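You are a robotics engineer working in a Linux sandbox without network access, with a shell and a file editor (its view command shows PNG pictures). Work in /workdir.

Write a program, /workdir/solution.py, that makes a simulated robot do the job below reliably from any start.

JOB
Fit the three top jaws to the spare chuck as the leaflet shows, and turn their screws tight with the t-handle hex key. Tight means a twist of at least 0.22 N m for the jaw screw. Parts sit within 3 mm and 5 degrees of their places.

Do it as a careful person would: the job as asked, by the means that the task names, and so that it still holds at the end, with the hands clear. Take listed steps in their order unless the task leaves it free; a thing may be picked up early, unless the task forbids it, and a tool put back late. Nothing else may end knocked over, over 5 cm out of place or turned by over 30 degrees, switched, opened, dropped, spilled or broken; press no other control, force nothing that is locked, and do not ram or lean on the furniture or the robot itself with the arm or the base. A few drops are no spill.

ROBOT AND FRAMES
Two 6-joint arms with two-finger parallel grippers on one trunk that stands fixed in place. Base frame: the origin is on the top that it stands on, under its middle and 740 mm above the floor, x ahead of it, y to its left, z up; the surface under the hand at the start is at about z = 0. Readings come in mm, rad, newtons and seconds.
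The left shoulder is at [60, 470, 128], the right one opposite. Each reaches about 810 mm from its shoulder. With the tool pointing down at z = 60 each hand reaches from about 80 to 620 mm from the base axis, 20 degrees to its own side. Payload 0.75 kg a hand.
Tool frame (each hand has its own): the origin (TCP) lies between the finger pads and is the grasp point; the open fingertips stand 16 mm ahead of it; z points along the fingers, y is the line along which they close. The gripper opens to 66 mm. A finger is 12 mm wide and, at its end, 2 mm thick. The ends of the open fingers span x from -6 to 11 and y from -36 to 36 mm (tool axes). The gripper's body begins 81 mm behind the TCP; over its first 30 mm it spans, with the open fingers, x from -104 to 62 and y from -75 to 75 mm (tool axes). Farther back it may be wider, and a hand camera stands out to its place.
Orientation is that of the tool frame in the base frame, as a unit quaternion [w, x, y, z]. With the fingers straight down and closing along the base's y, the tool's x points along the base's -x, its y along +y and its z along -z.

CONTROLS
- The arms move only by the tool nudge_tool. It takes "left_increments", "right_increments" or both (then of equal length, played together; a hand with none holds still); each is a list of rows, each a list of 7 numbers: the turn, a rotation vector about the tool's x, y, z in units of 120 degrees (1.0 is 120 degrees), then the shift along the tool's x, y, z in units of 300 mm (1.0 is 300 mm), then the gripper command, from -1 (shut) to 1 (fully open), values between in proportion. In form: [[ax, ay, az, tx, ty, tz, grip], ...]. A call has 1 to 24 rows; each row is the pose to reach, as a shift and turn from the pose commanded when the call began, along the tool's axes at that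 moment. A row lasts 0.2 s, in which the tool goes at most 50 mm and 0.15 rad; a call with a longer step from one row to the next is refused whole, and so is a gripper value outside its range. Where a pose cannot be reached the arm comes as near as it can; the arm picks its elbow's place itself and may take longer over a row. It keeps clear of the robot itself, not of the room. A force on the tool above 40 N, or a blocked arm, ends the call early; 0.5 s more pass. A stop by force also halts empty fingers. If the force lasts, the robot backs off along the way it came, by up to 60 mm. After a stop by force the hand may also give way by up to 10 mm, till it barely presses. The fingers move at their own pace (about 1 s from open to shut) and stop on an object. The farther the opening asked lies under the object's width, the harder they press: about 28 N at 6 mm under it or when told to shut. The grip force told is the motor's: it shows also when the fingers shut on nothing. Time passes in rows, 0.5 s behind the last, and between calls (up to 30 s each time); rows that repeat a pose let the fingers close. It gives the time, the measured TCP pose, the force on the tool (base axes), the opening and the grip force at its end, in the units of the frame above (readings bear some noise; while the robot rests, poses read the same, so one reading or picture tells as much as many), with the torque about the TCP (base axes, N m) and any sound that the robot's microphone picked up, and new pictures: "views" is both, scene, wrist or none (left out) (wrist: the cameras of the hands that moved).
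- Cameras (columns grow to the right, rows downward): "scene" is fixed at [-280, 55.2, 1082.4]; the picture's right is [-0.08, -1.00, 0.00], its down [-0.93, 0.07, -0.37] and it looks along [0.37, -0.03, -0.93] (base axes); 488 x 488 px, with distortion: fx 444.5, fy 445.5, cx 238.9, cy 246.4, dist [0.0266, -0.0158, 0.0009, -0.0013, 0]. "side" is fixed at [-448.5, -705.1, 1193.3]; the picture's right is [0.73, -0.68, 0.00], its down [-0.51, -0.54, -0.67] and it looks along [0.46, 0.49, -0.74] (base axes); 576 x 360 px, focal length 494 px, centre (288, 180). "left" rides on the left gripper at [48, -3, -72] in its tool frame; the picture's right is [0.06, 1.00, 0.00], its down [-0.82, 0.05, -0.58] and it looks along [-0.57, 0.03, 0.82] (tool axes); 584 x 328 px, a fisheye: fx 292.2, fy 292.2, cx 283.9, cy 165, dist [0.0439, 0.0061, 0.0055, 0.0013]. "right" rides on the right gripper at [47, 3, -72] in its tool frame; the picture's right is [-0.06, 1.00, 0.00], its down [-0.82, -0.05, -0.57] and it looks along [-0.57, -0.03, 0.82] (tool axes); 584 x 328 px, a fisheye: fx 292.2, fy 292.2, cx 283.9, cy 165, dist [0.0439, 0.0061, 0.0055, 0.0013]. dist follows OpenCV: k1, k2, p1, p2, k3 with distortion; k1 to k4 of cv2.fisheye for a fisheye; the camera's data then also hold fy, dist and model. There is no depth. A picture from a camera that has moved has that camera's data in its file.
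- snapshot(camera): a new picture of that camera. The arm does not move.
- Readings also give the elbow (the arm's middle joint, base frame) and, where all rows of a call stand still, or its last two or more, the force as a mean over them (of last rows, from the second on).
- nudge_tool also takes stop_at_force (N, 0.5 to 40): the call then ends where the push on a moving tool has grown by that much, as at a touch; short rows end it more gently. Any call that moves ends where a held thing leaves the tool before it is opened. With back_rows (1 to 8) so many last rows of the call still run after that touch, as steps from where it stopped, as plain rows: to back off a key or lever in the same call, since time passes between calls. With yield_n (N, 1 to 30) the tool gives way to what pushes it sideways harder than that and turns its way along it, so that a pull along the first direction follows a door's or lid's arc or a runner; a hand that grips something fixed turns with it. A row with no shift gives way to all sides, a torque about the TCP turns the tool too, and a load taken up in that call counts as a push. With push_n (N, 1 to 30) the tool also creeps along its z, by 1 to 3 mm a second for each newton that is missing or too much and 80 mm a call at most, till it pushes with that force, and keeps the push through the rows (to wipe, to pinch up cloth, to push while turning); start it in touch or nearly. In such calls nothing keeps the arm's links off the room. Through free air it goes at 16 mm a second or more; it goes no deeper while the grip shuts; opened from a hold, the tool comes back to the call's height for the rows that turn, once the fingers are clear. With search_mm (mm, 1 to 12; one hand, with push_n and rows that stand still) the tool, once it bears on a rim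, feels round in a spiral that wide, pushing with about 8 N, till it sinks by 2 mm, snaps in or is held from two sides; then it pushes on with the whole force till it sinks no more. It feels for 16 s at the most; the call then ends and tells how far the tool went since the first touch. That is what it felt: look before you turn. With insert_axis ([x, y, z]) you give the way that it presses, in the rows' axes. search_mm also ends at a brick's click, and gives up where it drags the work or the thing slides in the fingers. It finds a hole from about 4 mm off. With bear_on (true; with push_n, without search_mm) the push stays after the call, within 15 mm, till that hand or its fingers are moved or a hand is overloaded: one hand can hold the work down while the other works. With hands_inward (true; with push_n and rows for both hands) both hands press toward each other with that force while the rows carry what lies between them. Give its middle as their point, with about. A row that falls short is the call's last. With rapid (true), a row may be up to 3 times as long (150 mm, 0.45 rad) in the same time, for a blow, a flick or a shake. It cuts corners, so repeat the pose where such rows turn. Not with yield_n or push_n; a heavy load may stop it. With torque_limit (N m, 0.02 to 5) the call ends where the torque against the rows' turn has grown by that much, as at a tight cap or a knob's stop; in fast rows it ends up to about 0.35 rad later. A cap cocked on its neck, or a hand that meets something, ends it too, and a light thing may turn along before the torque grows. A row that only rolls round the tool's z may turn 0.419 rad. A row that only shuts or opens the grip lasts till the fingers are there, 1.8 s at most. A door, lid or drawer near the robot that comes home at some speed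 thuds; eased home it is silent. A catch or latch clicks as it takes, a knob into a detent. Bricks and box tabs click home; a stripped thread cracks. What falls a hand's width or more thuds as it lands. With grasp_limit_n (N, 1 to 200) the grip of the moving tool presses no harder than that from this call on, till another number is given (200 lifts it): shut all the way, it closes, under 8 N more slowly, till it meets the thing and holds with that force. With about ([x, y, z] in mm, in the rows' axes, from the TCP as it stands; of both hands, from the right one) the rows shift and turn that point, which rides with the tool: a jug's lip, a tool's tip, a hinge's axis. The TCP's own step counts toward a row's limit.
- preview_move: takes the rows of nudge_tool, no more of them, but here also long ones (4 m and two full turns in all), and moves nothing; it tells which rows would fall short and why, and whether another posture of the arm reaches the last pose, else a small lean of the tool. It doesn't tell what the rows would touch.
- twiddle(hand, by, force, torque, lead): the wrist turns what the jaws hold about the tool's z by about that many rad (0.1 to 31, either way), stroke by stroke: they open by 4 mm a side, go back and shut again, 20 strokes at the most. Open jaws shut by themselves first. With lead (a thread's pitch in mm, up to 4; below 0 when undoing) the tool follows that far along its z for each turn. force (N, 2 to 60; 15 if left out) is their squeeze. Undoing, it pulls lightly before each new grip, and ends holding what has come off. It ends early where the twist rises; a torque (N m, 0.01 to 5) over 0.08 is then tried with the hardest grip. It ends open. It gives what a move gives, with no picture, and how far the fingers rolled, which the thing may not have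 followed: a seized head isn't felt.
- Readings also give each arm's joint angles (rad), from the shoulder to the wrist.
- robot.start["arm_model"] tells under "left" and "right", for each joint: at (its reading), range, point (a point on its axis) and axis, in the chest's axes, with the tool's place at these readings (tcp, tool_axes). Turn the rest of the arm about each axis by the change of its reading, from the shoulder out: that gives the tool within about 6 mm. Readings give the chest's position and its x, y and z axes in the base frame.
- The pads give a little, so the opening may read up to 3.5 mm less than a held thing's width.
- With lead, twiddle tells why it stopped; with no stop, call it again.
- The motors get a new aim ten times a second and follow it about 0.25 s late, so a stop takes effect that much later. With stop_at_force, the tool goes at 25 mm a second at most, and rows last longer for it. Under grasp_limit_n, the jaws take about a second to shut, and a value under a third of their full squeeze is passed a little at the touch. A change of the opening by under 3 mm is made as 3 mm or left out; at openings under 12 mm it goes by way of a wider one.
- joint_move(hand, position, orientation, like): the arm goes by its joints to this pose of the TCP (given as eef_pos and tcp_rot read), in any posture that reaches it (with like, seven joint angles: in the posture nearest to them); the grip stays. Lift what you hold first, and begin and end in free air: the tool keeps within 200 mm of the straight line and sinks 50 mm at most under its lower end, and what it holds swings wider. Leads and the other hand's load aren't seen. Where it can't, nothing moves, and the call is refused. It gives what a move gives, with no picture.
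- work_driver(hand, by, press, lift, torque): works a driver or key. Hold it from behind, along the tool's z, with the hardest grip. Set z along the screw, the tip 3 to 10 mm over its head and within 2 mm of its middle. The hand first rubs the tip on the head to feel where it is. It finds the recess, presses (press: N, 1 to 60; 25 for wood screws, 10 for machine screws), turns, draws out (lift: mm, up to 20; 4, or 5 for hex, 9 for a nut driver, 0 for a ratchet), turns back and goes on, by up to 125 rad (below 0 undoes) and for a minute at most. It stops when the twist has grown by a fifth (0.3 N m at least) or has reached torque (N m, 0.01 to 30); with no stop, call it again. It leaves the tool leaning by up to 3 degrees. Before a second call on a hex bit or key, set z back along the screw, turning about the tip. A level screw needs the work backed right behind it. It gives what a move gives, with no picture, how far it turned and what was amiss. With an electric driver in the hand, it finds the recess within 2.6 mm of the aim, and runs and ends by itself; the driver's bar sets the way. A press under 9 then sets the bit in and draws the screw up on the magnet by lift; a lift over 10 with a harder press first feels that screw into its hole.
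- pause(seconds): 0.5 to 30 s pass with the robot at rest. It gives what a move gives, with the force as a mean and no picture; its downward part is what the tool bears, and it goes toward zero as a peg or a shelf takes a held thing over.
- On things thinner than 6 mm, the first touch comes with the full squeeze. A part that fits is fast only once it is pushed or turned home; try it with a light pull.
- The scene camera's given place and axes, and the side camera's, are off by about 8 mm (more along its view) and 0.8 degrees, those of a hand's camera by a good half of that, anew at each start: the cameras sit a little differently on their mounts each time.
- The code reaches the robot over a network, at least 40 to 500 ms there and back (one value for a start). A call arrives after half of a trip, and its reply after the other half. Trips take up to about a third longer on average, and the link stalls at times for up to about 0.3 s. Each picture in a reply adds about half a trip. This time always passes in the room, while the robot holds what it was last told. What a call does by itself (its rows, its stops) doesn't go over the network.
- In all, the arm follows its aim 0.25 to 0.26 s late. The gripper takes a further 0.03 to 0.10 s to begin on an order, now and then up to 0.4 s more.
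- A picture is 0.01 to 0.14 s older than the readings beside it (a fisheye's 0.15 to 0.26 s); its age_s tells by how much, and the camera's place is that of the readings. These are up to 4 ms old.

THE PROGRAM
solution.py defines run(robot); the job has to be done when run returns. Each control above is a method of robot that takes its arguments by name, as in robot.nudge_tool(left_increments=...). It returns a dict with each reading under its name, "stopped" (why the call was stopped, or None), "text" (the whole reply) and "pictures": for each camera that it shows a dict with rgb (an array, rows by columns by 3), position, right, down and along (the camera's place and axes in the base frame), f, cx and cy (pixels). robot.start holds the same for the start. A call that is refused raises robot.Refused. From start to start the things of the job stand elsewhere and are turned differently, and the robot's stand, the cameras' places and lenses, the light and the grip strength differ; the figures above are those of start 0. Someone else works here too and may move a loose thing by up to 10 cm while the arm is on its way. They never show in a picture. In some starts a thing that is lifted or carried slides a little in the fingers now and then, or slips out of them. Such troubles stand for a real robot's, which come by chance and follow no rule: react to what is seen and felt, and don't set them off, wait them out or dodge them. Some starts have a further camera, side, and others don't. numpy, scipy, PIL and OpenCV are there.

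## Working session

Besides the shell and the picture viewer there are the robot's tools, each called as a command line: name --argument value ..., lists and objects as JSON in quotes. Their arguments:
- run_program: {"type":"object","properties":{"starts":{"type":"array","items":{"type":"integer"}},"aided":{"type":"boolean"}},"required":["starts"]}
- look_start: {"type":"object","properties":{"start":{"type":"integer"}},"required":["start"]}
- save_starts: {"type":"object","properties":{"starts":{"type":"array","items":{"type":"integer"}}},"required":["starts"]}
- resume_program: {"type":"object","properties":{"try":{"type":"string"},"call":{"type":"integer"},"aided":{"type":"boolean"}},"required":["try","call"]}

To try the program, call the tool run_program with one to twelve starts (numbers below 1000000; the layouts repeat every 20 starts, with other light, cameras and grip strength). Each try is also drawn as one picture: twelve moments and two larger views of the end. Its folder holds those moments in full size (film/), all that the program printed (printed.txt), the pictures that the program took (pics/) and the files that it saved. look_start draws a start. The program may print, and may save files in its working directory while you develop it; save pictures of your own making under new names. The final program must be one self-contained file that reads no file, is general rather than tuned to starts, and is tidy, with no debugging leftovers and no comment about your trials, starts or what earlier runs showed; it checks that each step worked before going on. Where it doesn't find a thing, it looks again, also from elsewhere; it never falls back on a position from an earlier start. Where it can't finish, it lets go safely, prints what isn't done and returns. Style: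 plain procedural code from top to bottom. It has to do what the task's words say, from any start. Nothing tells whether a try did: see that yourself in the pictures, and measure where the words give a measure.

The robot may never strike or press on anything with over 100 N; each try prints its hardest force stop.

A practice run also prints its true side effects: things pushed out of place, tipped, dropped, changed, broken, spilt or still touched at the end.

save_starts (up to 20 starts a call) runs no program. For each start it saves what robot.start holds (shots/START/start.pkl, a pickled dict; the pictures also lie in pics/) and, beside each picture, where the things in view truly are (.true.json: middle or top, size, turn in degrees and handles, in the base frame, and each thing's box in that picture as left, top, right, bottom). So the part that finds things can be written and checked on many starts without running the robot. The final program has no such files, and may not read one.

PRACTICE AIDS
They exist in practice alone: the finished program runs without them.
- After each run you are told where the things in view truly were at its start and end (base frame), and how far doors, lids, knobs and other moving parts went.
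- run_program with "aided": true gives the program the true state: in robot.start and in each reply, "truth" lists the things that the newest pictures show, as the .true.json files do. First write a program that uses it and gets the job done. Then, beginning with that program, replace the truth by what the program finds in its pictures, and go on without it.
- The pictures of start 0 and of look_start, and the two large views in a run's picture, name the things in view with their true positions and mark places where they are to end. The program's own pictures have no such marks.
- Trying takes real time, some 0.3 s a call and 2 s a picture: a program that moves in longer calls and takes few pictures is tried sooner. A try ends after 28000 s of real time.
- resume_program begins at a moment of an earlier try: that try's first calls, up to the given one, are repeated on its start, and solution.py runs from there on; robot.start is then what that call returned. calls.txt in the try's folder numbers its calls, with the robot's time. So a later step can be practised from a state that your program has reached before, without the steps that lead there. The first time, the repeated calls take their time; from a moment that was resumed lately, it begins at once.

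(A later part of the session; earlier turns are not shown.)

View /workdir/v/m0.png

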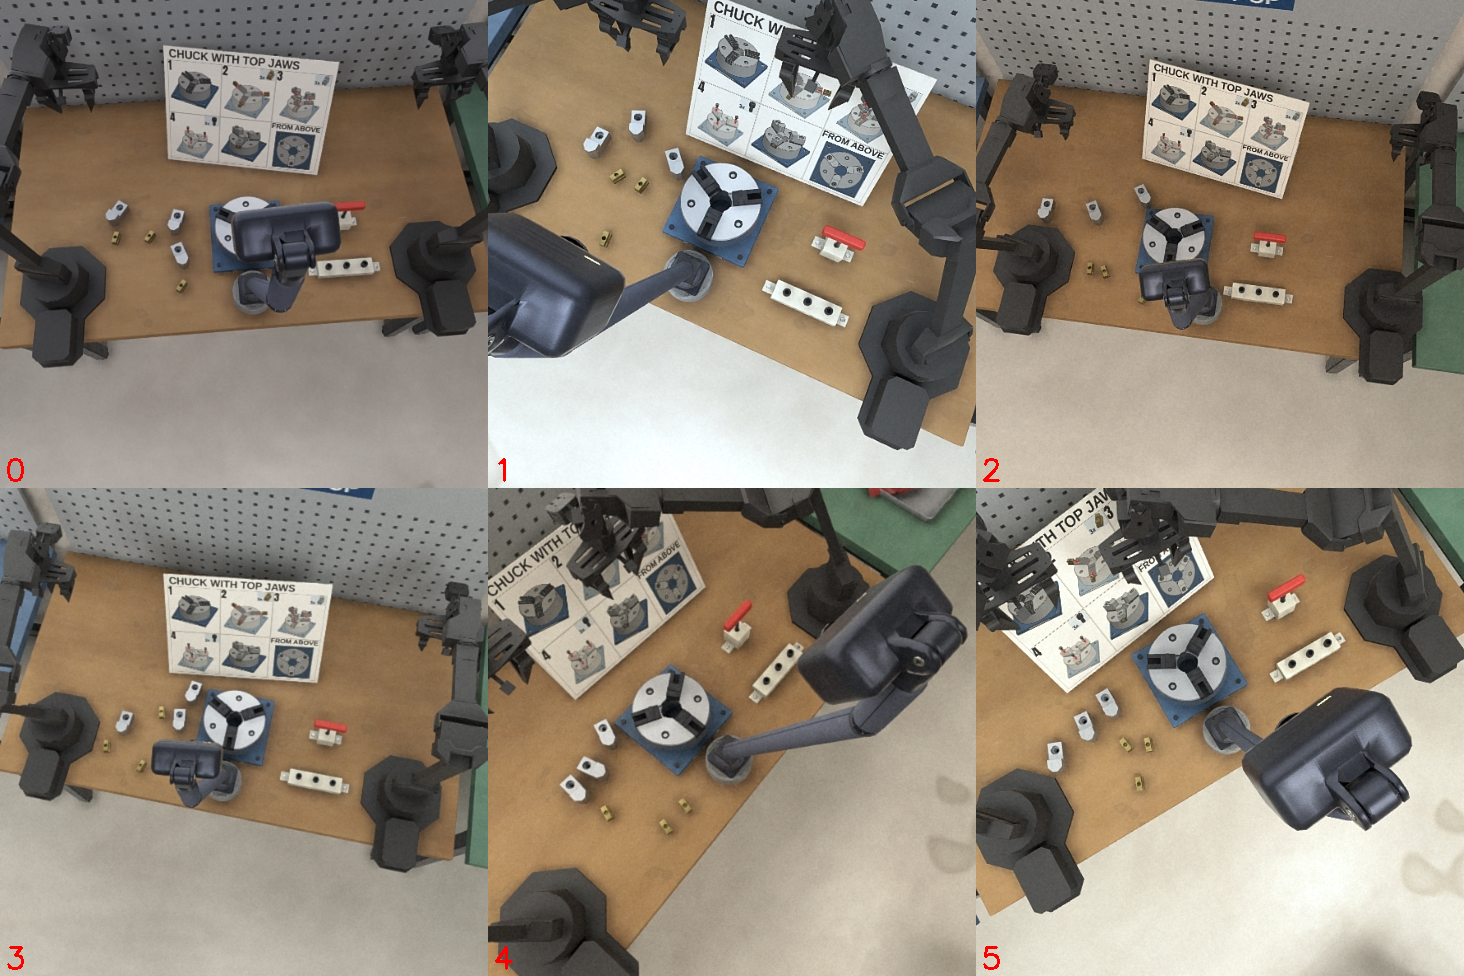

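View /workdir/v/m1.png

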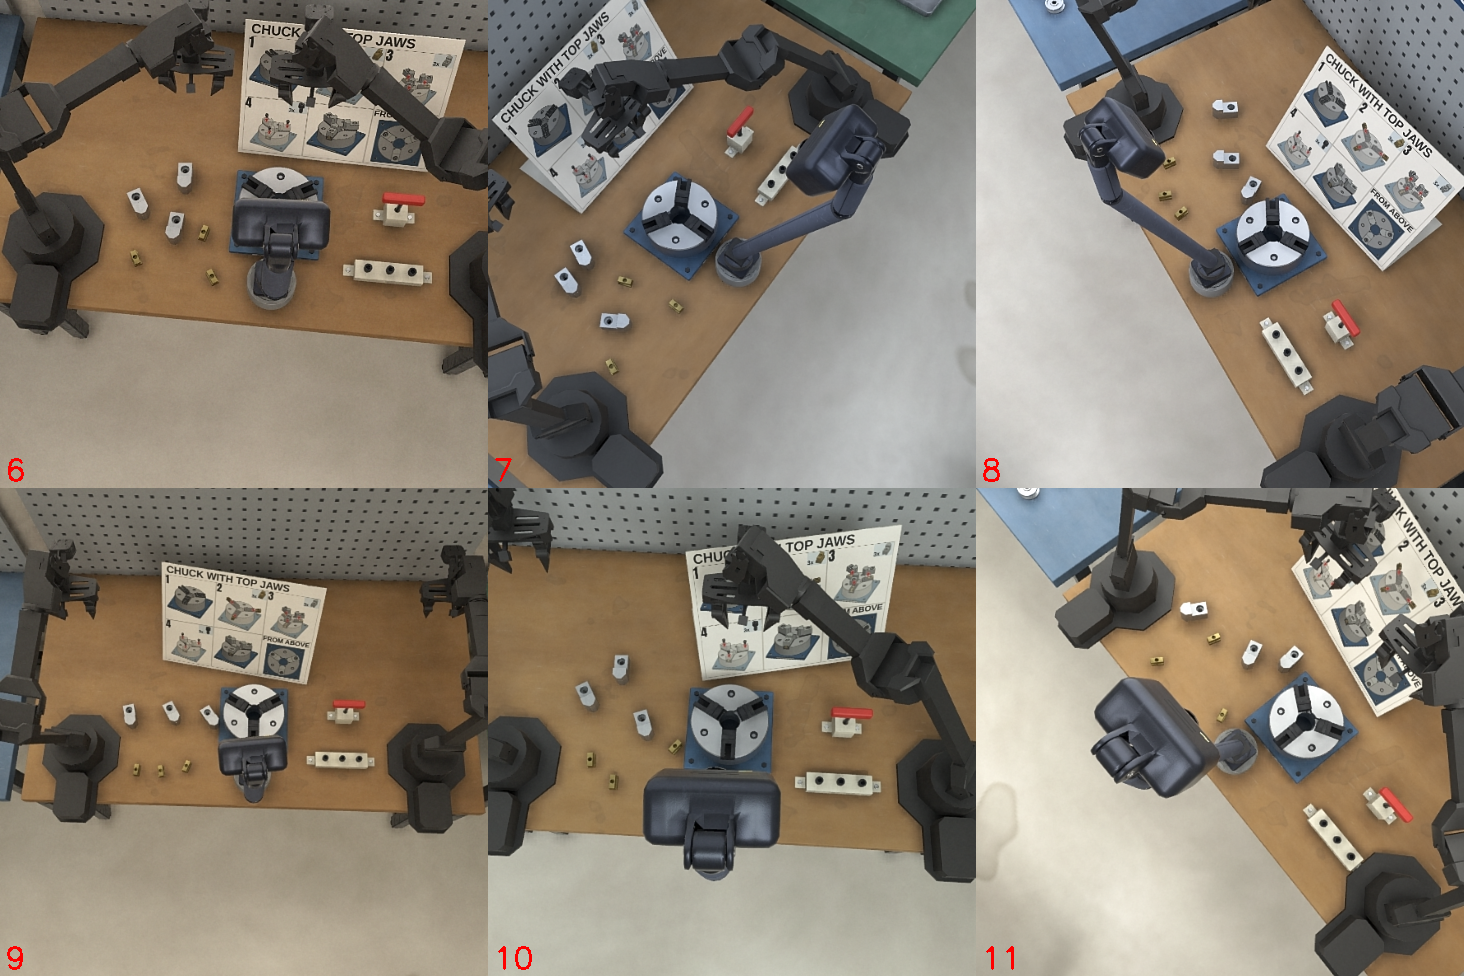

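View /workdir/v/m2.png

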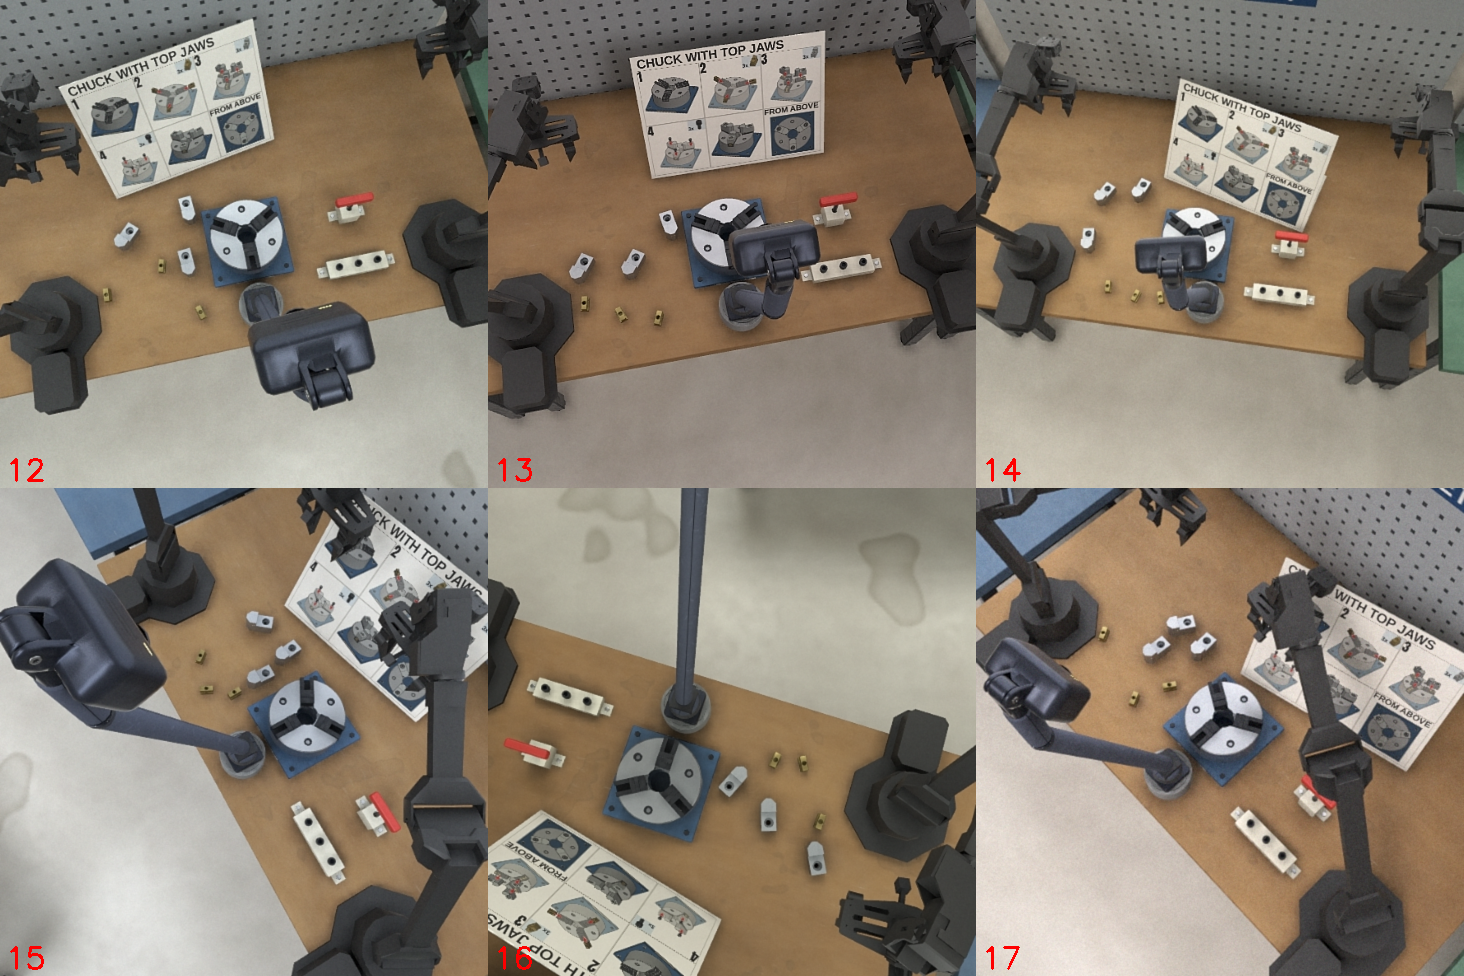

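```bash
cd /workdir; python3 -c "
import json,glob
for s in range(20):
    th={}
    for f in glob.glob(f'shots/{s}/pics/*.true.json'):
        for t in json.load(open(f))['things']:
            th[(t['name'],tuple(t['centre']))]=t
    print(s)
    for k in sorted(th): print('   ',k[0],k[1],th[k]['yaw'],th[k]['size'])
" | head -260
```

```text
0
    jaw screw (50.0, -285.0, 21.0) -90.0 [16.0, 16.0, 30.0]
    jaw screw (50.0, -240.0, 21.0) -90.0 [16.0, 16.0, 30.0]
    jaw screw (50.0, -195.0, 21.0) -90.0 [16.0, 16.0, 30.0]
    leaflet (463.0, -22.0, 133.0) -101.0 [420.0, 193.0, 265.0]
    t-handle hex key (180.0, -250.0, 57.0) -90.0 [84.0, 18.0, 102.0]
    t-nut (34.0, 176.0, 9.0) -36.0 [30.0, 17.0, 18.0]
    t-nut (174.0, 255.0, 9.0) -34.0 [30.0, 17.0, 18.0]
    t-nut (177.0, 342.0, 9.0) -16.0 [30.0, 17.0, 18.0]
    top jaw (112.0, 175.0, 20.0) 20.0 [63.0, 30.0, 40.0]
    top jaw (206.0, 184.0, 20.0) -16.0 [63.0, 30.0, 40.0]
    top jaw (243.0, 339.0, 20.0) -35.0 [63.0, 30.0, 40.0]
1
    jaw screw (50.0, -285.0, 21.0) -90.0 [16.0, 16.0, 30.0]
    jaw screw (50.0, -240.0, 21.0) -90.0 [16.0, 16.0, 30.0]
    jaw screw (50.0, -195.0, 21.0) -90.0 [16.0, 16.0, 30.0]
    leaflet (388.0, -63.0, 133.0) -90.0 [420.0, 193.0, 265.0]
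    t-handle hex key (180.0, -250.0, 57.0) -90.0 [84.0, 18.0, 102.0]
    t-nut (1.0, 196.0, 9.0) 4.0 [30.0, 17.0, 18.0]
    t-nut (137.0, 237.0, 9.0) -30.0 [30.0, 17.0, 18.0]
    t-nut (140.0, 180.0, 9.0) -10.0 [30.0, 17.0, 18.0]
    top jaw (185.0, 309.0, 20.0) -3.0 [63.0, 30.0, 40.0]
    top jaw (211.0, 131.0, 20.0) 40.0 [63.0, 30.0, 40.0]
    top jaw (260.0, 246.0, 20.0) 22.0 [63.0, 30.0, 40.0]
2
    jaw screw (50.0, -185.0, 21.0) -90.0 [16.0, 16.0, 30.0]
    jaw screw (50.0, -140.0, 21.0) -90.0 [16.0, 16.0, 30.0]
    jaw screw (50.0, -95.0, 21.0) -90.0 [16.0, 16.0, 30.0]
    t-handle hex key (180.0, -150.0, 57.0) -90.0 [84.0, 18.0, 102.0]
    t-nut (-1.0, 161.0, 9.0) -19.0 [30.0, 17.0, 18.0]
    t-nut (56.0, 275.0, 9.0) 28.0 [30.0, 17.0, 18.0]
    t-nut (60.0, 316.0, 9.0) 5.0 [30.0, 17.0, 18.0]
    top jaw (207.0, 467.0, 20.0) 1.0 [63.0, 30.0, 40.0]
    top jaw (217.0, 333.0, 20.0) 31.0 [63.0, 30.0, 40.0]
    top jaw (284.0, 209.0, 20.0) 35.0 [63.0, 30.0, 40.0]
3
    jaw screw (50.0, -285.0, 21.0) -90.0 [16.0, 16.0, 30.0]
    jaw screw (50.0, -240.0, 21.0) -90.0 [16.0, 16.0, 30.0]
    jaw screw (50.0, -195.0, 21.0) -90.0 [16.0, 16.0, 30.0]
    t-handle hex key (180.0, -250.0, 57.0) -90.0 [84.0, 18.0, 102.0]
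    t-nut (0.0, 224.0, 9.0) -16.0 [30.0, 17.0, 18.0]
    t-nut (36.0, 330.0, 9.0) 13.0 [30.0, 17.0, 18.0]
    t-nut (160.0, 207.0, 9.0) 13.0 [30.0, 17.0, 18.0]
    top jaw (106.0, 296.0, 20.0) -4.0 [63.0, 30.0, 40.0]
    top jaw (142.0, 150.0, 20.0) 10.0 [63.0, 30.0, 40.0]
    top jaw (229.0, 132.0, 20.0) -8.0 [63.0, 30.0, 40.0]
4
    jaw screw (50.0, -285.0, 21.0) -90.0 [16.0, 16.0, 30.0]
    jaw screw (50.0, -240.0, 21.0) -90.0 [16.0, 16.0, 30.0]
    jaw screw (50.0, -195.0, 21.0) -90.0 [16.0, 16.0, 30.0]
    leaflet (441.0, -109.0, 133.0) -95.0 [420.0, 193.0, 265.0]
    t-handle hex key (180.0, -250.0, 57.0) -90.0 [84.0, 18.0, 102.0]
    t-nut (11.0, 133.0, 9.0) -11.0 [30.0, 17.0, 18.0]
    t-nut (13.0, 191.0, 9.0) -14.0 [30.0, 17.0, 18.0]
    t-nut (127.0, 248.0, 9.0) -18.0 [30.0, 17.0, 18.0]
    top jaw (208.0, 254.0, 20.0) -4.0 [63.0, 30.0, 40.0]
    top jaw (211.0, 198.0, 20.0) 13.0 [63.0, 30.0, 40.0]
    top jaw (243.0, 125.0, 20.0) -21.0 [63.0, 30.0, 40.0]
5
    jaw screw (50.0, -285.0, 21.0) -90.0 [16.0, 16.0, 30.0]
    jaw screw (50.0, -240.0, 21.0) -90.0 [16.0, 16.0, 30.0]
    jaw screw (50.0, -195.0, 21.0) -90.0 [16.0, 16.0, 30.0]
    leaflet (380.0, 65.0, 133.0) -81.0 [420.0, 193.0, 265.0]
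    t-handle hex key (180.0, -250.0, 57.0) -90.0 [84.0, 18.0, 102.0]
    t-nut (-2.0, 218.0, 9.0) -21.0 [30.0, 17.0, 18.0]
    t-nut (61.0, 160.0, 9.0) -19.0 [30.0, 17.0, 18.0]
    t-nut (85.0, 201.0, 9.0) 8.0 [30.0, 17.0, 18.0]
    top jaw (135.0, 339.0, 20.0) -22.0 [63.0, 30.0, 40.0]
    top jaw (159.0, 254.0, 20.0) -6.0 [63.0, 30.0, 40.0]
    top jaw (178.0, 188.0, 20.0) 0.0 [63.0, 30.0, 40.0]
6
    jaw screw (50.0, -285.0, 21.0) -90.0 [16.0, 16.0, 30.0]
    jaw screw (50.0, -240.0, 21.0) -90.0 [16.0, 16.0, 30.0]
    jaw screw (50.0, -195.0, 21.0) -90.0 [16.0, 16.0, 30.0]
    leaflet (393.0, -113.0, 133.0) -91.0 [420.0, 193.0, 265.0]
    t-handle hex key (180.0, -250.0, 57.0) -90.0 [84.0, 18.0, 102.0]
    t-nut (6.0, 123.0, 9.0) 33.0 [30.0, 17.0, 18.0]
    t-nut (32.0, 288.0, 9.0) 29.0 [30.0, 17.0, 18.0]
    t-nut (101.0, 152.0, 9.0) -14.0 [30.0, 17.0, 18.0]
    top jaw (104.0, 213.0, 20.0) -3.0 [63.0, 30.0, 40.0]
    top jaw (150.0, 297.0, 20.0) 31.0 [63.0, 30.0, 40.0]
    top jaw (222.0, 207.0, 20.0) 5.0 [63.0, 30.0, 40.0]
7
    jaw screw (50.0, -285.0, 21.0) -90.0 [16.0, 16.0, 30.0]
    jaw screw (50.0, -240.0, 21.0) -90.0 [16.0, 16.0, 30.0]
    jaw screw (50.0, -195.0, 21.0) -90.0 [16.0, 16.0, 30.0]
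    leaflet (456.0, -94.0, 133.0) -90.0 [420.0, 193.0, 265.0]
    t-handle hex key (180.0, -250.0, 57.0) -90.0 [84.0, 18.0, 102.0]
    t-nut (52.0, 157.0, 9.0) -2.0 [30.0, 17.0, 18.0]
    t-nut (79.0, 340.0, 9.0) -22.0 [30.0, 17.0, 18.0]
    t-nut (176.0, 180.0, 9.0) 21.0 [30.0, 17.0, 18.0]
    top jaw (131.0, 262.0, 20.0) 32.0 [63.0, 30.0, 40.0]
    top jaw (269.0, 258.0, 20.0) -15.0 [63.0, 30.0, 40.0]
    top jaw (286.0, 191.0, 20.0) -22.0 [63.0, 30.0, 40.0]
8
    jaw screw (50.0, -285.0, 21.0) -90.0 [16.0, 16.0, 30.0]
    jaw screw (50.0, -240.0, 21.0) -90.0 [16.0, 16.0, 30.0]
    jaw screw (50.0, -195.0, 21.0) -90.0 [16.0, 16.0, 30.0]
    t-handle hex key (180.0, -250.0, 57.0) -90.0 [84.0, 18.0, 102.0]
    t-nut (4.0, 232.0, 9.0) -18.0 [30.0, 17.0, 18.0]
    t-nut (15.0, 172.0, 9.0) 12.0 [30.0, 17.0, 18.0]
    t-nut (55.0, 306.0, 9.0) -3.0 [30.0, 17.0, 18.0]
    top jaw (177.0, 238.0, 20.0) -30.0 [63.0, 30.0, 40.0]
    top jaw (185.0, 137.0, 20.0) 33.0 [63.0, 30.0, 40.0]
    top jaw (248.0, 365.0, 20.0) -26.0 [63.0, 30.0, 40.0]
9
    jaw screw (50.0, -285.0, 21.0) -90.0 [16.0, 16.0, 30.0]
    jaw screw (50.0, -240.0, 21.0) -90.0 [16.0, 16.0, 30.0]
    jaw screw (50.0, -195.0, 21.0) -90.0 [16.0, 16.0, 30.0]
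    t-handle hex key (180.0, -250.0, 57.0) -90.0 [84.0, 18.0, 102.0]
    t-nut (6.0, 247.0, 9.0) 11.0 [30.0, 17.0, 18.0]
    t-nut (7.0, 314.0, 9.0) -4.0 [30.0, 17.0, 18.0]
    t-nut (21.0, 179.0, 9.0) -20.0 [30.0, 17.0, 18.0]
    top jaw (157.0, 342.0, 20.0) 14.0 [63.0, 30.0, 40.0]
    top jaw (159.0, 120.0, 20.0) 35.0 [63.0, 30.0, 40.0]
    top jaw (169.0, 227.0, 20.0) 29.0 [63.0, 30.0, 40.0]
10
    jaw screw (50.0, -285.0, 21.0) -90.0 [16.0, 16.0, 30.0]
    jaw screw (50.0, -240.0, 21.0) -90.0 [16.0, 16.0, 30.0]
    jaw screw (50.0, -195.0, 21.0) -90.0 [16.0, 16.0, 30.0]
    leaflet (412.0, -117.0, 133.0) -78.0 [420.0, 193.0, 265.0]
    t-handle hex key (180.0, -250.0, 57.0) -90.0 [84.0, 18.0, 102.0]
    t-nut (27.0, 243.0, 9.0) 2.0 [30.0, 17.0, 18.0]
    t-nut (72.0, 297.0, 9.0) 6.0 [30.0, 17.0, 18.0]
    t-nut (112.0, 117.0, 9.0) -39.0 [30.0, 17.0, 18.0]
    top jaw (155.0, 188.0, 20.0) 21.0 [63.0, 30.0, 40.0]
    top jaw (215.0, 321.0, 20.0) 32.0 [63.0, 30.0, 40.0]
    top jaw (286.0, 254.0, 20.0) 3.0 [63.0, 30.0, 40.0]
11
    jaw screw (50.0, -335.0, 21.0) -90.0 [16.0, 16.0, 30.0]
    jaw screw (50.0, -290.0, 21.0) -90.0 [16.0, 16.0, 30.0]
    jaw screw (50.0, -245.0, 21.0) -90.0 [16.0, 16.0, 30.0]
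    leaflet (451.0, 41.0, 133.0) -102.0 [420.0, 193.0, 265.0]
    t-handle hex key (180.0, -300.0, 57.0) -90.0 [84.0, 18.0, 102.0]
    t-nut (-5.0, 285.0, 9.0) -33.0 [30.0, 17.0, 18.0]
    t-nut (32.0, 86.0, 9.0) 23.0 [30.0, 17.0, 18.0]
    t-nut (135.0, 244.0, 9.0) -15.0 [30.0, 17.0, 18.0]
    top jaw (139.0, 325.0, 20.0) -29.0 [63.0, 30.0, 40.0]
    top jaw (176.0, 154.0, 20.0) 26.0 [63.0, 30.0, 40.0]
    top jaw (239.0, 88.0, 20.0) 7.0 [63.0, 30.0, 40.0]
12
    jaw screw (50.0, -285.0, 21.0) -90.0 [16.0, 16.0, 30.0]
    jaw screw (50.0, -240.0, 21.0) -90.0 [16.0, 16.0, 30.0]
    jaw screw (50.0, -195.0, 21.0) -90.0 [16.0, 16.0, 30.0]
    leaflet (463.0, 102.0, 133.0) -79.0 [420.0, 193.0, 265.0]
    t-handle hex key (180.0, -250.0, 57.0) -90.0 [84.0, 18.0, 102.0]
    t-nut (14.0, 138.0, 9.0) 16.0 [30.0, 17.0, 18.0]
    t-nut (98.0, 344.0, 9.0) -1.0 [30.0, 17.0, 18.0]
    t-nut (140.0, 209.0, 9.0) -13.0 [30.0, 17.0, 18.0]
    top jaw (133.0, 147.0, 20.0) 5.0 [63.0, 30.0, 40.0]
    top jaw (224.0, 278.0, 20.0) -44.0 [63.0, 30.0, 40.0]
    top jaw (260.0, 124.0, 20.0) 4.0 [63.0, 30.0, 40.0]
13
    jaw screw (50.0, -285.0, 21.0) -90.0 [16.0, 16.0, 30.0]
    jaw screw (50.0, -240.0, 21.0) -90.0 [16.0, 16.0, 30.0]
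    jaw screw (50.0, -195.0, 21.0) -90.0 [16.0, 16.0, 30.0]
    leaflet (447.0, -61.0, 133.0) -91.0 [420.0, 193.0, 265.0]
    t-handle hex key (180.0, -250.0, 57.0) -90.0 [84.0, 18.0, 102.0]
    t-nut (11.0, 183.0, 9.0) -21.0 [30.0, 17.0, 18.0]
    t-nut (34.0, 263.0, 9.0) 20.0 [30.0, 17.0, 18.0]
    t-nut (73.0, 338.0, 9.0) -9.0 [30.0, 17.0, 18.0]
    top jaw (141.0, 221.0, 20.0) -35.0 [63.0, 30.0, 40.0]
    top jaw (152.0, 335.0, 20.0) -34.0 [63.0, 30.0, 40.0]
    top jaw (221.0, 127.0, 20.0) 9.0 [63.0, 30.0, 40.0]
14
    jaw screw (50.0, -235.0, 21.0) -90.0 [16.0, 16.0, 30.0]
    jaw screw (50.0, -190.0, 21.0) -90.0 [16.0, 16.0, 30.0]
    jaw screw (50.0, -145.0, 21.0) -90.0 [16.0, 16.0, 30.0]
    leaflet (387.0, -59.0, 133.0) -106.0 [420.0, 193.0, 265.0]
    t-handle hex key (180.0, -200.0, 57.0) -90.0 [84.0, 18.0, 102.0]
    t-nut (-4.0, 181.0, 9.0) -18.0 [30.0, 17.0, 18.0]
    t-nut (0.0, 116.0, 9.0) 17.0 [30.0, 17.0, 18.0]
    t-nut (10.0, 258.0, 9.0) 8.0 [30.0, 17.0, 18.0]
    top jaw (130.0, 335.0, 20.0) 8.0 [63.0, 30.0, 40.0]
    top jaw (271.0, 322.0, 20.0) -27.0 [63.0, 30.0, 40.0]
    top jaw (296.0, 223.0, 20.0) -19.0 [63.0, 30.0, 40.0]
15
    jaw screw (50.0, -285.0, 21.0) -90.0 [16.0, 16.0, 30.0]
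    jaw screw (50.0, -240.0, 21.0) -90.0 [16.0, 16.0, 30.0]
    jaw screw (50.0, -195.0, 21.0) -90.0 [16.0, 16.0, 30.0]
    leaflet (425.0, 104.0, 133.0) -75.0 [420.0, 193.0, 265.0]
    t-handle hex key (180.0, -250.0, 57.0) -90.0 [84.0, 18.0, 102.0]
    t-nut (5.0, 179.0, 9.0) -26.0 [30.0, 17.0, 18.0]
    t-nut (31.0, 259.0, 9.0) 40.0 [30.0, 17.0, 18.0]
    t-nut (57.0, 140.0, 9.0) 2.0 [30.0, 17.0, 18.0]
    top jaw (126.0, 142.0, 20.0) -1.0 [63.0, 30.0, 40.0]
    top jaw (196.0, 265.0, 20.0) -39.0 [63.0, 30.0, 40.0]
    top jaw (212.0, 164.0, 20.0) 8.0 [63.0, 30.0, 40.0]
16
    jaw screw (50.0, -285.0, 21.0) -90.0 [16.0, 16.0, 30.0]
    jaw screw (50.0, -240.0, 21.0) -90.0 [16.0, 16.0, 30.0]
    jaw screw (50.0, -195.0, 21.0) -90.0 [16.0, 16.0, 30.0]
    t-handle hex key (180.0, -250.0, 57.0) -90.0 [84.0, 18.0, 102.0]
    t-nut (36.0, 263.0, 9.0) 29.0 [30.0, 17.0, 18.0]
    t-nut (47.0, 206.0, 9.0) -8.0 [30.0, 17.0, 18.0]
    t-nut (138.0, 327.0, 9.0) -5.0 [30.0, 17.0, 18.0]
    top jaw (113.0, 139.0, 20.0) -25.0 [63.0, 30.0, 40.0]
    top jaw (157.0, 223.0, 20.0) 19.0 [63.0, 30.0, 40.0]
    top jaw (208.0, 336.0, 20.0) 27.0 [63.0, 30.0, 40.0]
17
    jaw screw (50.0, -285.0, 21.0) -90.0 [16.0, 16.0, 30.0]
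    jaw screw (50.0, -240.0, 21.0) -90.0 [16.0, 16.0, 30.0]
    jaw screw (50.0, -195.0, 21.0) -90.0 [16.0, 16.0, 30.0]
    leaflet (420.0, -114.0, 133.0) -77.0 [420.0, 193.0, 265.0]
    t-handle hex key (180.0, -250.0, 57.0) -90.0 [84.0, 18.0, 102.0]
    t-nut (62.0, 185.0, 9.0) 28.0 [30.0, 17.0, 18.0]
    t-nut (118.0, 355.0, 9.0) 30.0 [30.0, 17.0, 18.0]
    t-nut (140.0, 154.0, 9.0) -33.0 [30.0, 17.0, 18.0]
    top jaw (175.0, 238.0, 20.0) -3.0 [63.0, 30.0, 40.0]
    top jaw (257.0, 171.0, 20.0) 5.0 [63.0, 30.0, 40.0]
    top jaw (259.0, 245.0, 20.0) -30.0 [63.0, 30.0, 40.0]
18
    jaw screw (50.0, -285.0, 21.0) -90.0 [16.0, 16.0, 30.0]
    jaw screw (50.0, -240.0, 21.0) -90.0 [16.0, 16.0, 30.0]
    jaw screw (50.0, -195.0, 21.0) -90.0 [16.0, 16.0, 30.0]
    leaflet (477.0, -34.0, 133.0) -94.0 [420.0, 193.0, 265.0]
    t-handle hex key (180.0, -250.0, 57.0) -90.0 [84.0, 18.0, 102.0]
    t-nut (87.0, 150.0, 9.0) 23.0 [30.0, 17.0, 18.0]
    t-nut (153.0, 207.0, 9.0) 15.0 [30.0, 17.0, 18.0]
    t-nut (164.0, 349.0, 9.0) -3.0 [30.0, 17.0, 18.0]
    top jaw (239.0, 334.0, 20.0) -20.0 [63.0, 30.0, 40.0]
    top jaw (262.0, 249.0, 20.0) -9.0 [63.0, 30.0, 40.0]
    top jaw (271.0, 133.0, 20.0) 0.0 [63.0, 30.0, 40.0]
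19
    jaw screw (50.0, -285.0, 21.0) -90.0 [16.0, 16.0, 30.0]
    jaw screw (50.0, -240.0, 21.0) -90.0 [16.0, 16.0, 30.0]
    jaw screw (50.0, -195.0, 21.0) -90.0 [16.0, 16.0, 30.0]
    t-handle hex key (180.0, -250.0, 57.0) -90.0 [84.0, 18.0, 102.0]
    t-nut (3.0, 286.0, 9.0) 19.0 [30.0, 17.0, 18.0]
    t-nut (16.0, 191.0, 9.0) -16.0 [30.0, 17.0, 18.0]
    t-nut (101.0, 220.0, 9.0) 13.0 [30.0, 17.0, 18.0]
    top jaw (127.0, 158.0, 20.0) -7.0 [63.0, 30.0, 40.0]
    top jaw (146.0, 291.0, 20.0) -21.0 [63.0, 30.0, 40.0]
    top jaw (303.0, 116.0, 20.0) 11.0 [63.0, 30.0, 40.0]
```

```bash
cd /workdir; python3 -c "
import pickle,cv2,numpy as np
a=[]
for s,b in [(0,(155,40,345,180)),(13,(135,25,345,185)),(12,(50,10,290,205))]:
    d=pickle.load(open(f'shots/{s}/start.pkl','rb'))
    im=d['pictures']['scene']['rgb'][:,:,::-1]
    c=im[b[1]:b[3],b[0]:b[2]]
    cv2.imwrite(f'v/l{s}.png',cv2.resize(c,None,fx=6,fy=6,interpolation=cv2.INTER_CUBIC))
"
```

```text
(no output)
```

View /workdir/v/l13.png

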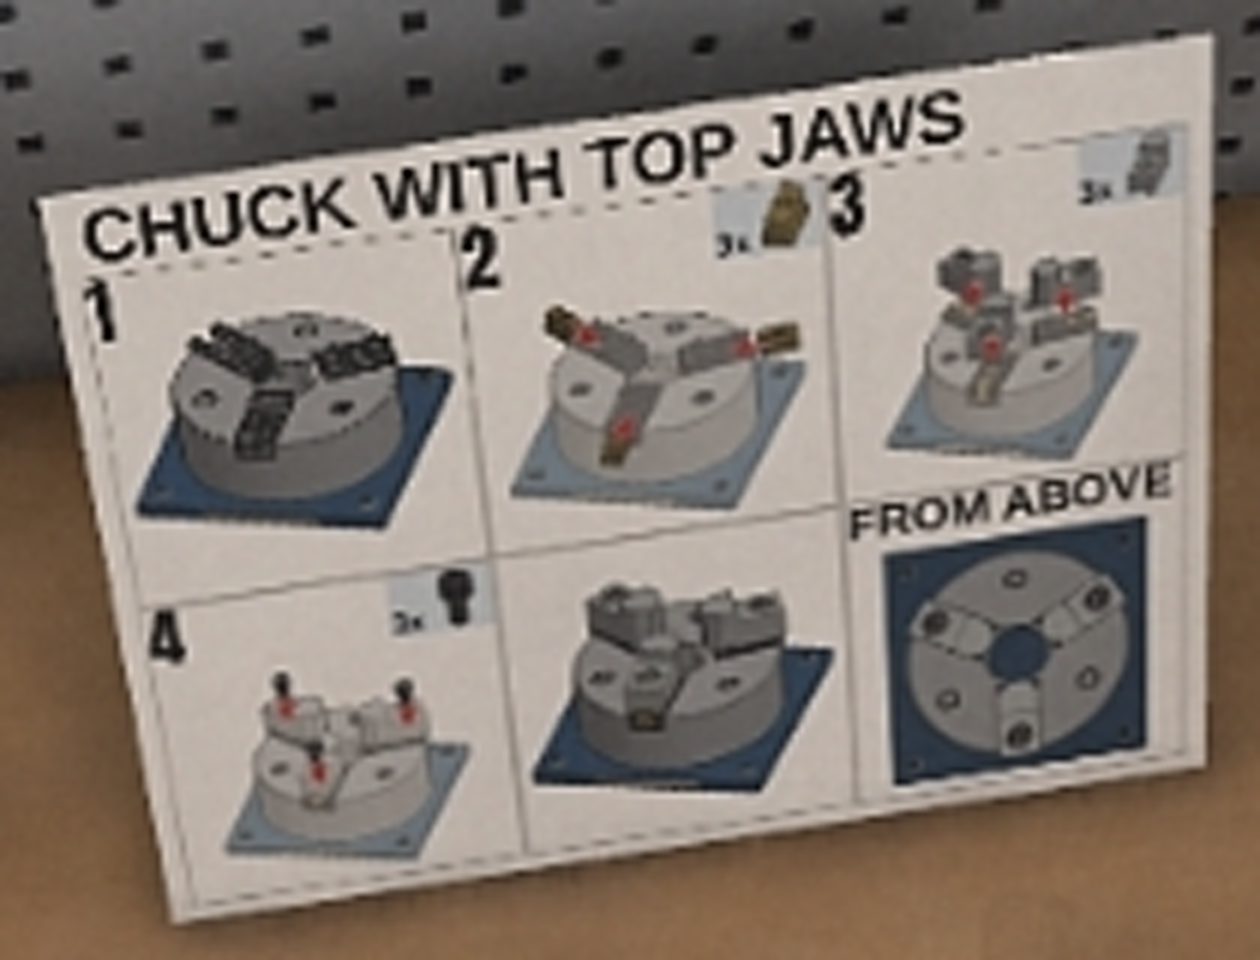

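look_start --start 16

```text
time: 0.0
left_eef_pos: [264.1, 394.3, 323.0]
left_tcp_rot: [-0.004, 0.001, 1.0, 0.001]
left_contact_force: [-0.1, 0.4, 0.8]
left_wrist_torque: [-0.02, -0.02, 0.0]
left_width: 66.0
left_grip_force: 0.1
left_joint angles: [0.354, -0.41, 0.0, 1.656, 0.002, 1.904, 0.353]
left_elbow: [-0.9, 493.1, 426.9]
right_eef_pos: [395.7, -470.1, 204.3]
right_tcp_rot: [-0.005, -0.001, 1.0, 0.001]
right_contact_force: [-0.6, 0.6, 0.4]
right_wrist_torque: [-0.01, -0.01, -0.01]
right_width: 66.0
right_grip_force: 0.1
right_joint angles: [-0.002, -0.068, 0.0, 1.73, 0.002, 1.491, -0.003]
right_elbow: [99.0, -470.0, 431.0]
chest position: [0.1, -0.1, 128.0]
chest axes: [[1.0, 0.0, 0.0], [0.0, 1.0, 0.0], [0.0, 0.0, 1.0]]
pictures: runs/002_start16/pics/000_scene.png, runs/002_start16/pics/000_right.png, runs/002_start16/pics/000_left.png, runs/002_start16/pics/000_side.png
```

```bash
mkdir -p /workdir/dev; cd /workdir; cat > dev/lib0.py <<'EOF'
import numpy as np, cv2, pickle, time
from scipy.spatial.transform import Rotation as Rot
LOG=[]
def q2R(q): return Rot.from_quat([q[1],q[2],q[3],q[0]]).as_matrix()
def R2q(R):
    q=Rot.from_matrix(R).as_quat(); return [float(q[3]),float(q[0]),float(q[1]),float(q[2])]
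def rz(a): return Rot.from_euler('z',a,degrees=True).as_matrix()
def ry(a): return Rot.from_euler('y',a,degrees=True).as_matrix()
def rx(a): return Rot.from_euler('x',a,degrees=True).as_matrix()
DOWN=np.diag([-1.,1,-1])
def show(r,h):
    R=q2R(r[h+'_tcp_rot'])
    print('  ',round(r['time'],1),h,r[h+'_eef_pos'],np.round(np.degrees(Rot.from_matrix(R@DOWN.T).as_rotvec()),1),'F',r[h+'_contact_force'],'w',r[h+'_width'],r[h+'_grip_force'],r['stopped'],r[h+'_joint angles'])
def log(tag,r):
    LOG.append((tag,r)); return r
def jm(robot,h,p,R,**k):
    try:
        r=robot.joint_move(hand=h,position=[float(x) for x in p],orientation=R2q(R),**k)
    except robot.Refused as e:
        print('refused',h,p,e); return None
    show(r,h); return log('jm',r)
def snap(robot,c,tag='snap'):
    return log(tag,robot.snapshot(camera=c))
def save():
    pickle.dump(LOG,open('log.pkl','wb'))
EOF
cat > dev/e1.py <<'EOF'
def run(robot):
    log('start',robot.start)
    print(robot.start.get('truth'))
    r=jm(robot,'left',[260,60,300],DOWN)
    print(r['text'])
    r=snap(robot,'left'); print(r['text']); print(r.keys())
    for p,R in [([250,0,260],ry(-10)@DOWN),([260,90,280],ry(-10)@DOWN),([260,-60,260],ry(-10)@DOWN),([260,-60,180],ry(-10)@DOWN),([260,90,190],ry(-10)@DOWN),
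        ([200,0,160],DOWN),([190,0,140],ry(20)@DOWN),([160,40,130],rz(-90)@DOWN),([160,80,100],rz(-90)@DOWN),([160,80,200],rz(-90)@DOWN),([200,220,200],DOWN),([210,200,80],DOWN),([210,200,80],rz(-90)@DOWN),([180,240,60],rz(-90)@DOWN),([180,250,50],DOWN),([300,350,250],DOWN)]:
        if jm(robot,'left',p,R): 
            snap(robot,'left')
    for p,R in [([250,-250,260],DOWN),([220,-250,160],DOWN),([100,-240,100],DOWN),([60,-240,70],DOWN),([60,-240,200],DOWN),([300,-350,250],DOWN)]:
        if jm(robot,'right',p,R): 
            snap(robot,'right')
    save()
EOF
cat dev/lib0.py dev/e1.py > solution.py
```

```text
(no output)
```

run_program --starts '[0]' --aided true

```text
start 0: the program ran to its end; ended at 36 s after 44 calls; force stops 0; side effects: none; picture: runs/003_start0/film.png
truly, at the start (base frame, mm): t-nut middle [34.0, 176.0, 9.0], turned -36.0 degrees; top jaw middle [206.0, 184.0, 20.0], turned -16.0 degrees; t-nut middle [174.0, 255.0, 9.0], turned -34.0 degrees; top jaw middle [112.0, 175.0, 20.0], turned 20.0 degrees; t-nut middle [177.0, 342.0, 9.0], turned -16.0 degrees; top jaw middle [243.0, 339.0, 20.0], turned -35.0 degrees; jaw screw middle [50.0, -195.0, 21.0], turned -90.0 degrees; jaw screw middle [50.0, -240.0, 21.0], turned -90.0 degrees; jaw screw middle [50.0, -285.0, 21.0], turned -90.0 degrees; t-handle hex key middle [180.0, -250.0, 57.0], turned -90.0 degrees; leaflet middle [463.0, -22.0, 133.0], turned -101.0 degrees
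truly, at the end (base frame, mm): t-nut middle [34.0, 176.0, 9.0], turned -36.0 degrees; top jaw middle [206.0, 184.0, 20.0], turned -16.0 degrees; t-nut middle [174.0, 255.0, 9.0], turned -34.0 degrees; top jaw middle [112.0, 175.0, 20.0], turned 20.0 degrees; t-nut middle [177.0, 342.0, 9.0], turned -16.0 degrees; top jaw middle [243.0, 339.0, 20.0], turned -35.0 degrees; jaw screw middle [50.0, -195.0, 21.0], turned -90.0 degrees; jaw screw middle [50.0, -240.0, 21.0], turned -90.0 degrees; jaw screw middle [50.0, -285.0, 21.0], turned -90.0 degrees; t-handle hex key middle [180.0, -250.0, 57.0], turned -90.0 degrees; leaflet middle [463.0, -22.0, 133.0], turned -101.0 degrees
ft [260, -60, 180] it found no way there; nothing moved
   6.5 left [260.6, 88.4, 173.5] [ 2.2 -9.1 -0.3] F [3.1, -6.8, 2.3] w 66.1 0.0 None [1.161, 0.23, 0.0, 1.459, -0.161, 1.426, 1.175]
   7.9 left [201.0, 3.3, 153.6] [ 0.7 -0.1  0. ] F [-1.3, 6.9, -1.4] w 66.1 0.0 None [1.279, 0.476, 0.0, 1.141, -0.003, 1.536, 1.278]
   9.4 left [189.1, 2.4, 134.0] [ 0.9 19.9  0.3] F [-3.8, 6.8, -3.0] w 66.1 0.1 None [1.173, 0.567, 0.0, 1.094, 0.316, 1.63, 1.173]
   11.5 left [161.1, 40.6, 111.2] [  1.4   2.3 -89.3] F [1.6, -7.3, 0.5] w 66.1 0.1 None [1.34, 0.354, 0.0, 1.478, 0.0, 1.351, -0.222]
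   12.8 left [157.8, 76.1, 92.0] [  0.4   0.5 -90.6] F [0.9, -9.6, 4.6] w 66.1 0.1 None [1.328, 0.244, 0.0, 1.712, -0.002, 1.197, -0.253]
   14.3 left [158.8, 79.9, 179.2] [  1.7   2.9 -90.3] F [-0.1, 1.0, -2.7] w 66.1 0.2 None [1.321, 0.188, 0.0, 1.492, 0.002, 1.513, -0.255]
   16.3 left [200.4, 217.5, 192.4] [ 1.6  0.9 -0.3] F [2.6, -4.6, 2.1] w 66.1 0.1 None [1.063, -0.202, 0.0, 1.913, 0.0, 1.464, 1.054]
   17.8 left [210.7, 200.0, 81.8] [ 0.2  0.1 -0.1] F [0.4, -1.1, 2.8] w 66.1 0.1 None [1.061, -0.035, 0.0, 2.122, 0.0, 1.056, 1.058]
   20.0 left [210.3, 200.1, 79.6] [  0.    0.3 -89.8] F [-0.8, 0.4, 0.8] w 66.1 0.1 None [1.061, -0.031, 0.0, 2.126, 0.002, 1.052, -0.508]
   21.3 left [180.6, 241.0, 54.3] [  0.5   2.2 -90. ] F [3.0, -3.7, -0.8] w 66.1 0.0 None [1.086, -0.113, 0.0, 2.325, 0.002, 0.965, -0.489]
   23.5 left [178.7, 251.4, 44.2] [ 1.4  0.8 -0.5] F [1.7, -4.6, -1.2] w 66.1 0.1 None [1.073, -0.126, 0.0, 2.379, 0.002, 0.916, 1.063]
   25.4 left [300.2, 347.7, 237.8] [ 0.9  1.8 -0.1] F [0.8, -0.2, -2.6] w 66.1 0.0 None [0.469, -0.271, 0.0, 1.827, 0.0, 1.623, 0.466]
   27.4 right [252.0, -249.8, 248.4] [-1.6  1.3 -0.2] F [0.1, 0.6, -3.0] w 66.1 0.0 None [0.853, -0.197, 0.0, 1.721, 0.0, 1.653, 0.855]
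   28.9 right [221.3, -250.2, 154.2] [-1.3  0.8 -0.1] F [2.9, 2.6, 0.7] w 66.1 0.1 None [0.939, -0.232, 0.0, 2.072, -0.002, 1.328, 0.939]
   30.4 right [101.4, -240.4, 96.4] [-1.3  0.2 -0.1] F [1.4, 3.9, 0.9] w 66.1 0.0 None [1.393, -0.291, 0.0, 2.335, 0.0, 1.122, 1.395]
   31.7 right [61.8, -240.1, 71.3] [ 0.  -0.1 -0.1] F [0.7, 0.9, 2.4] w 66.1 0.0 None [1.564, -0.269, 0.0, 2.41, -0.002, 1.002, 1.566]
   33.3 right [60.4, -241.0, 190.6] [-1.7 -0.1  0. ] F [0.5, 0.0, -3.4] w 66.1 0.0 None [1.571, -0.401, 0.0, 2.098, 0.0, 1.477, 1.569]
   35.6 right [297.3, -349.9, 246.2] [-0.2  0.5  0. ] F [-3.3, -1.6, -2.9] w 66.1 0.0 None [0.468, -0.3, 0.0, 1.824, 0.002, 1.627, 0.468]
```

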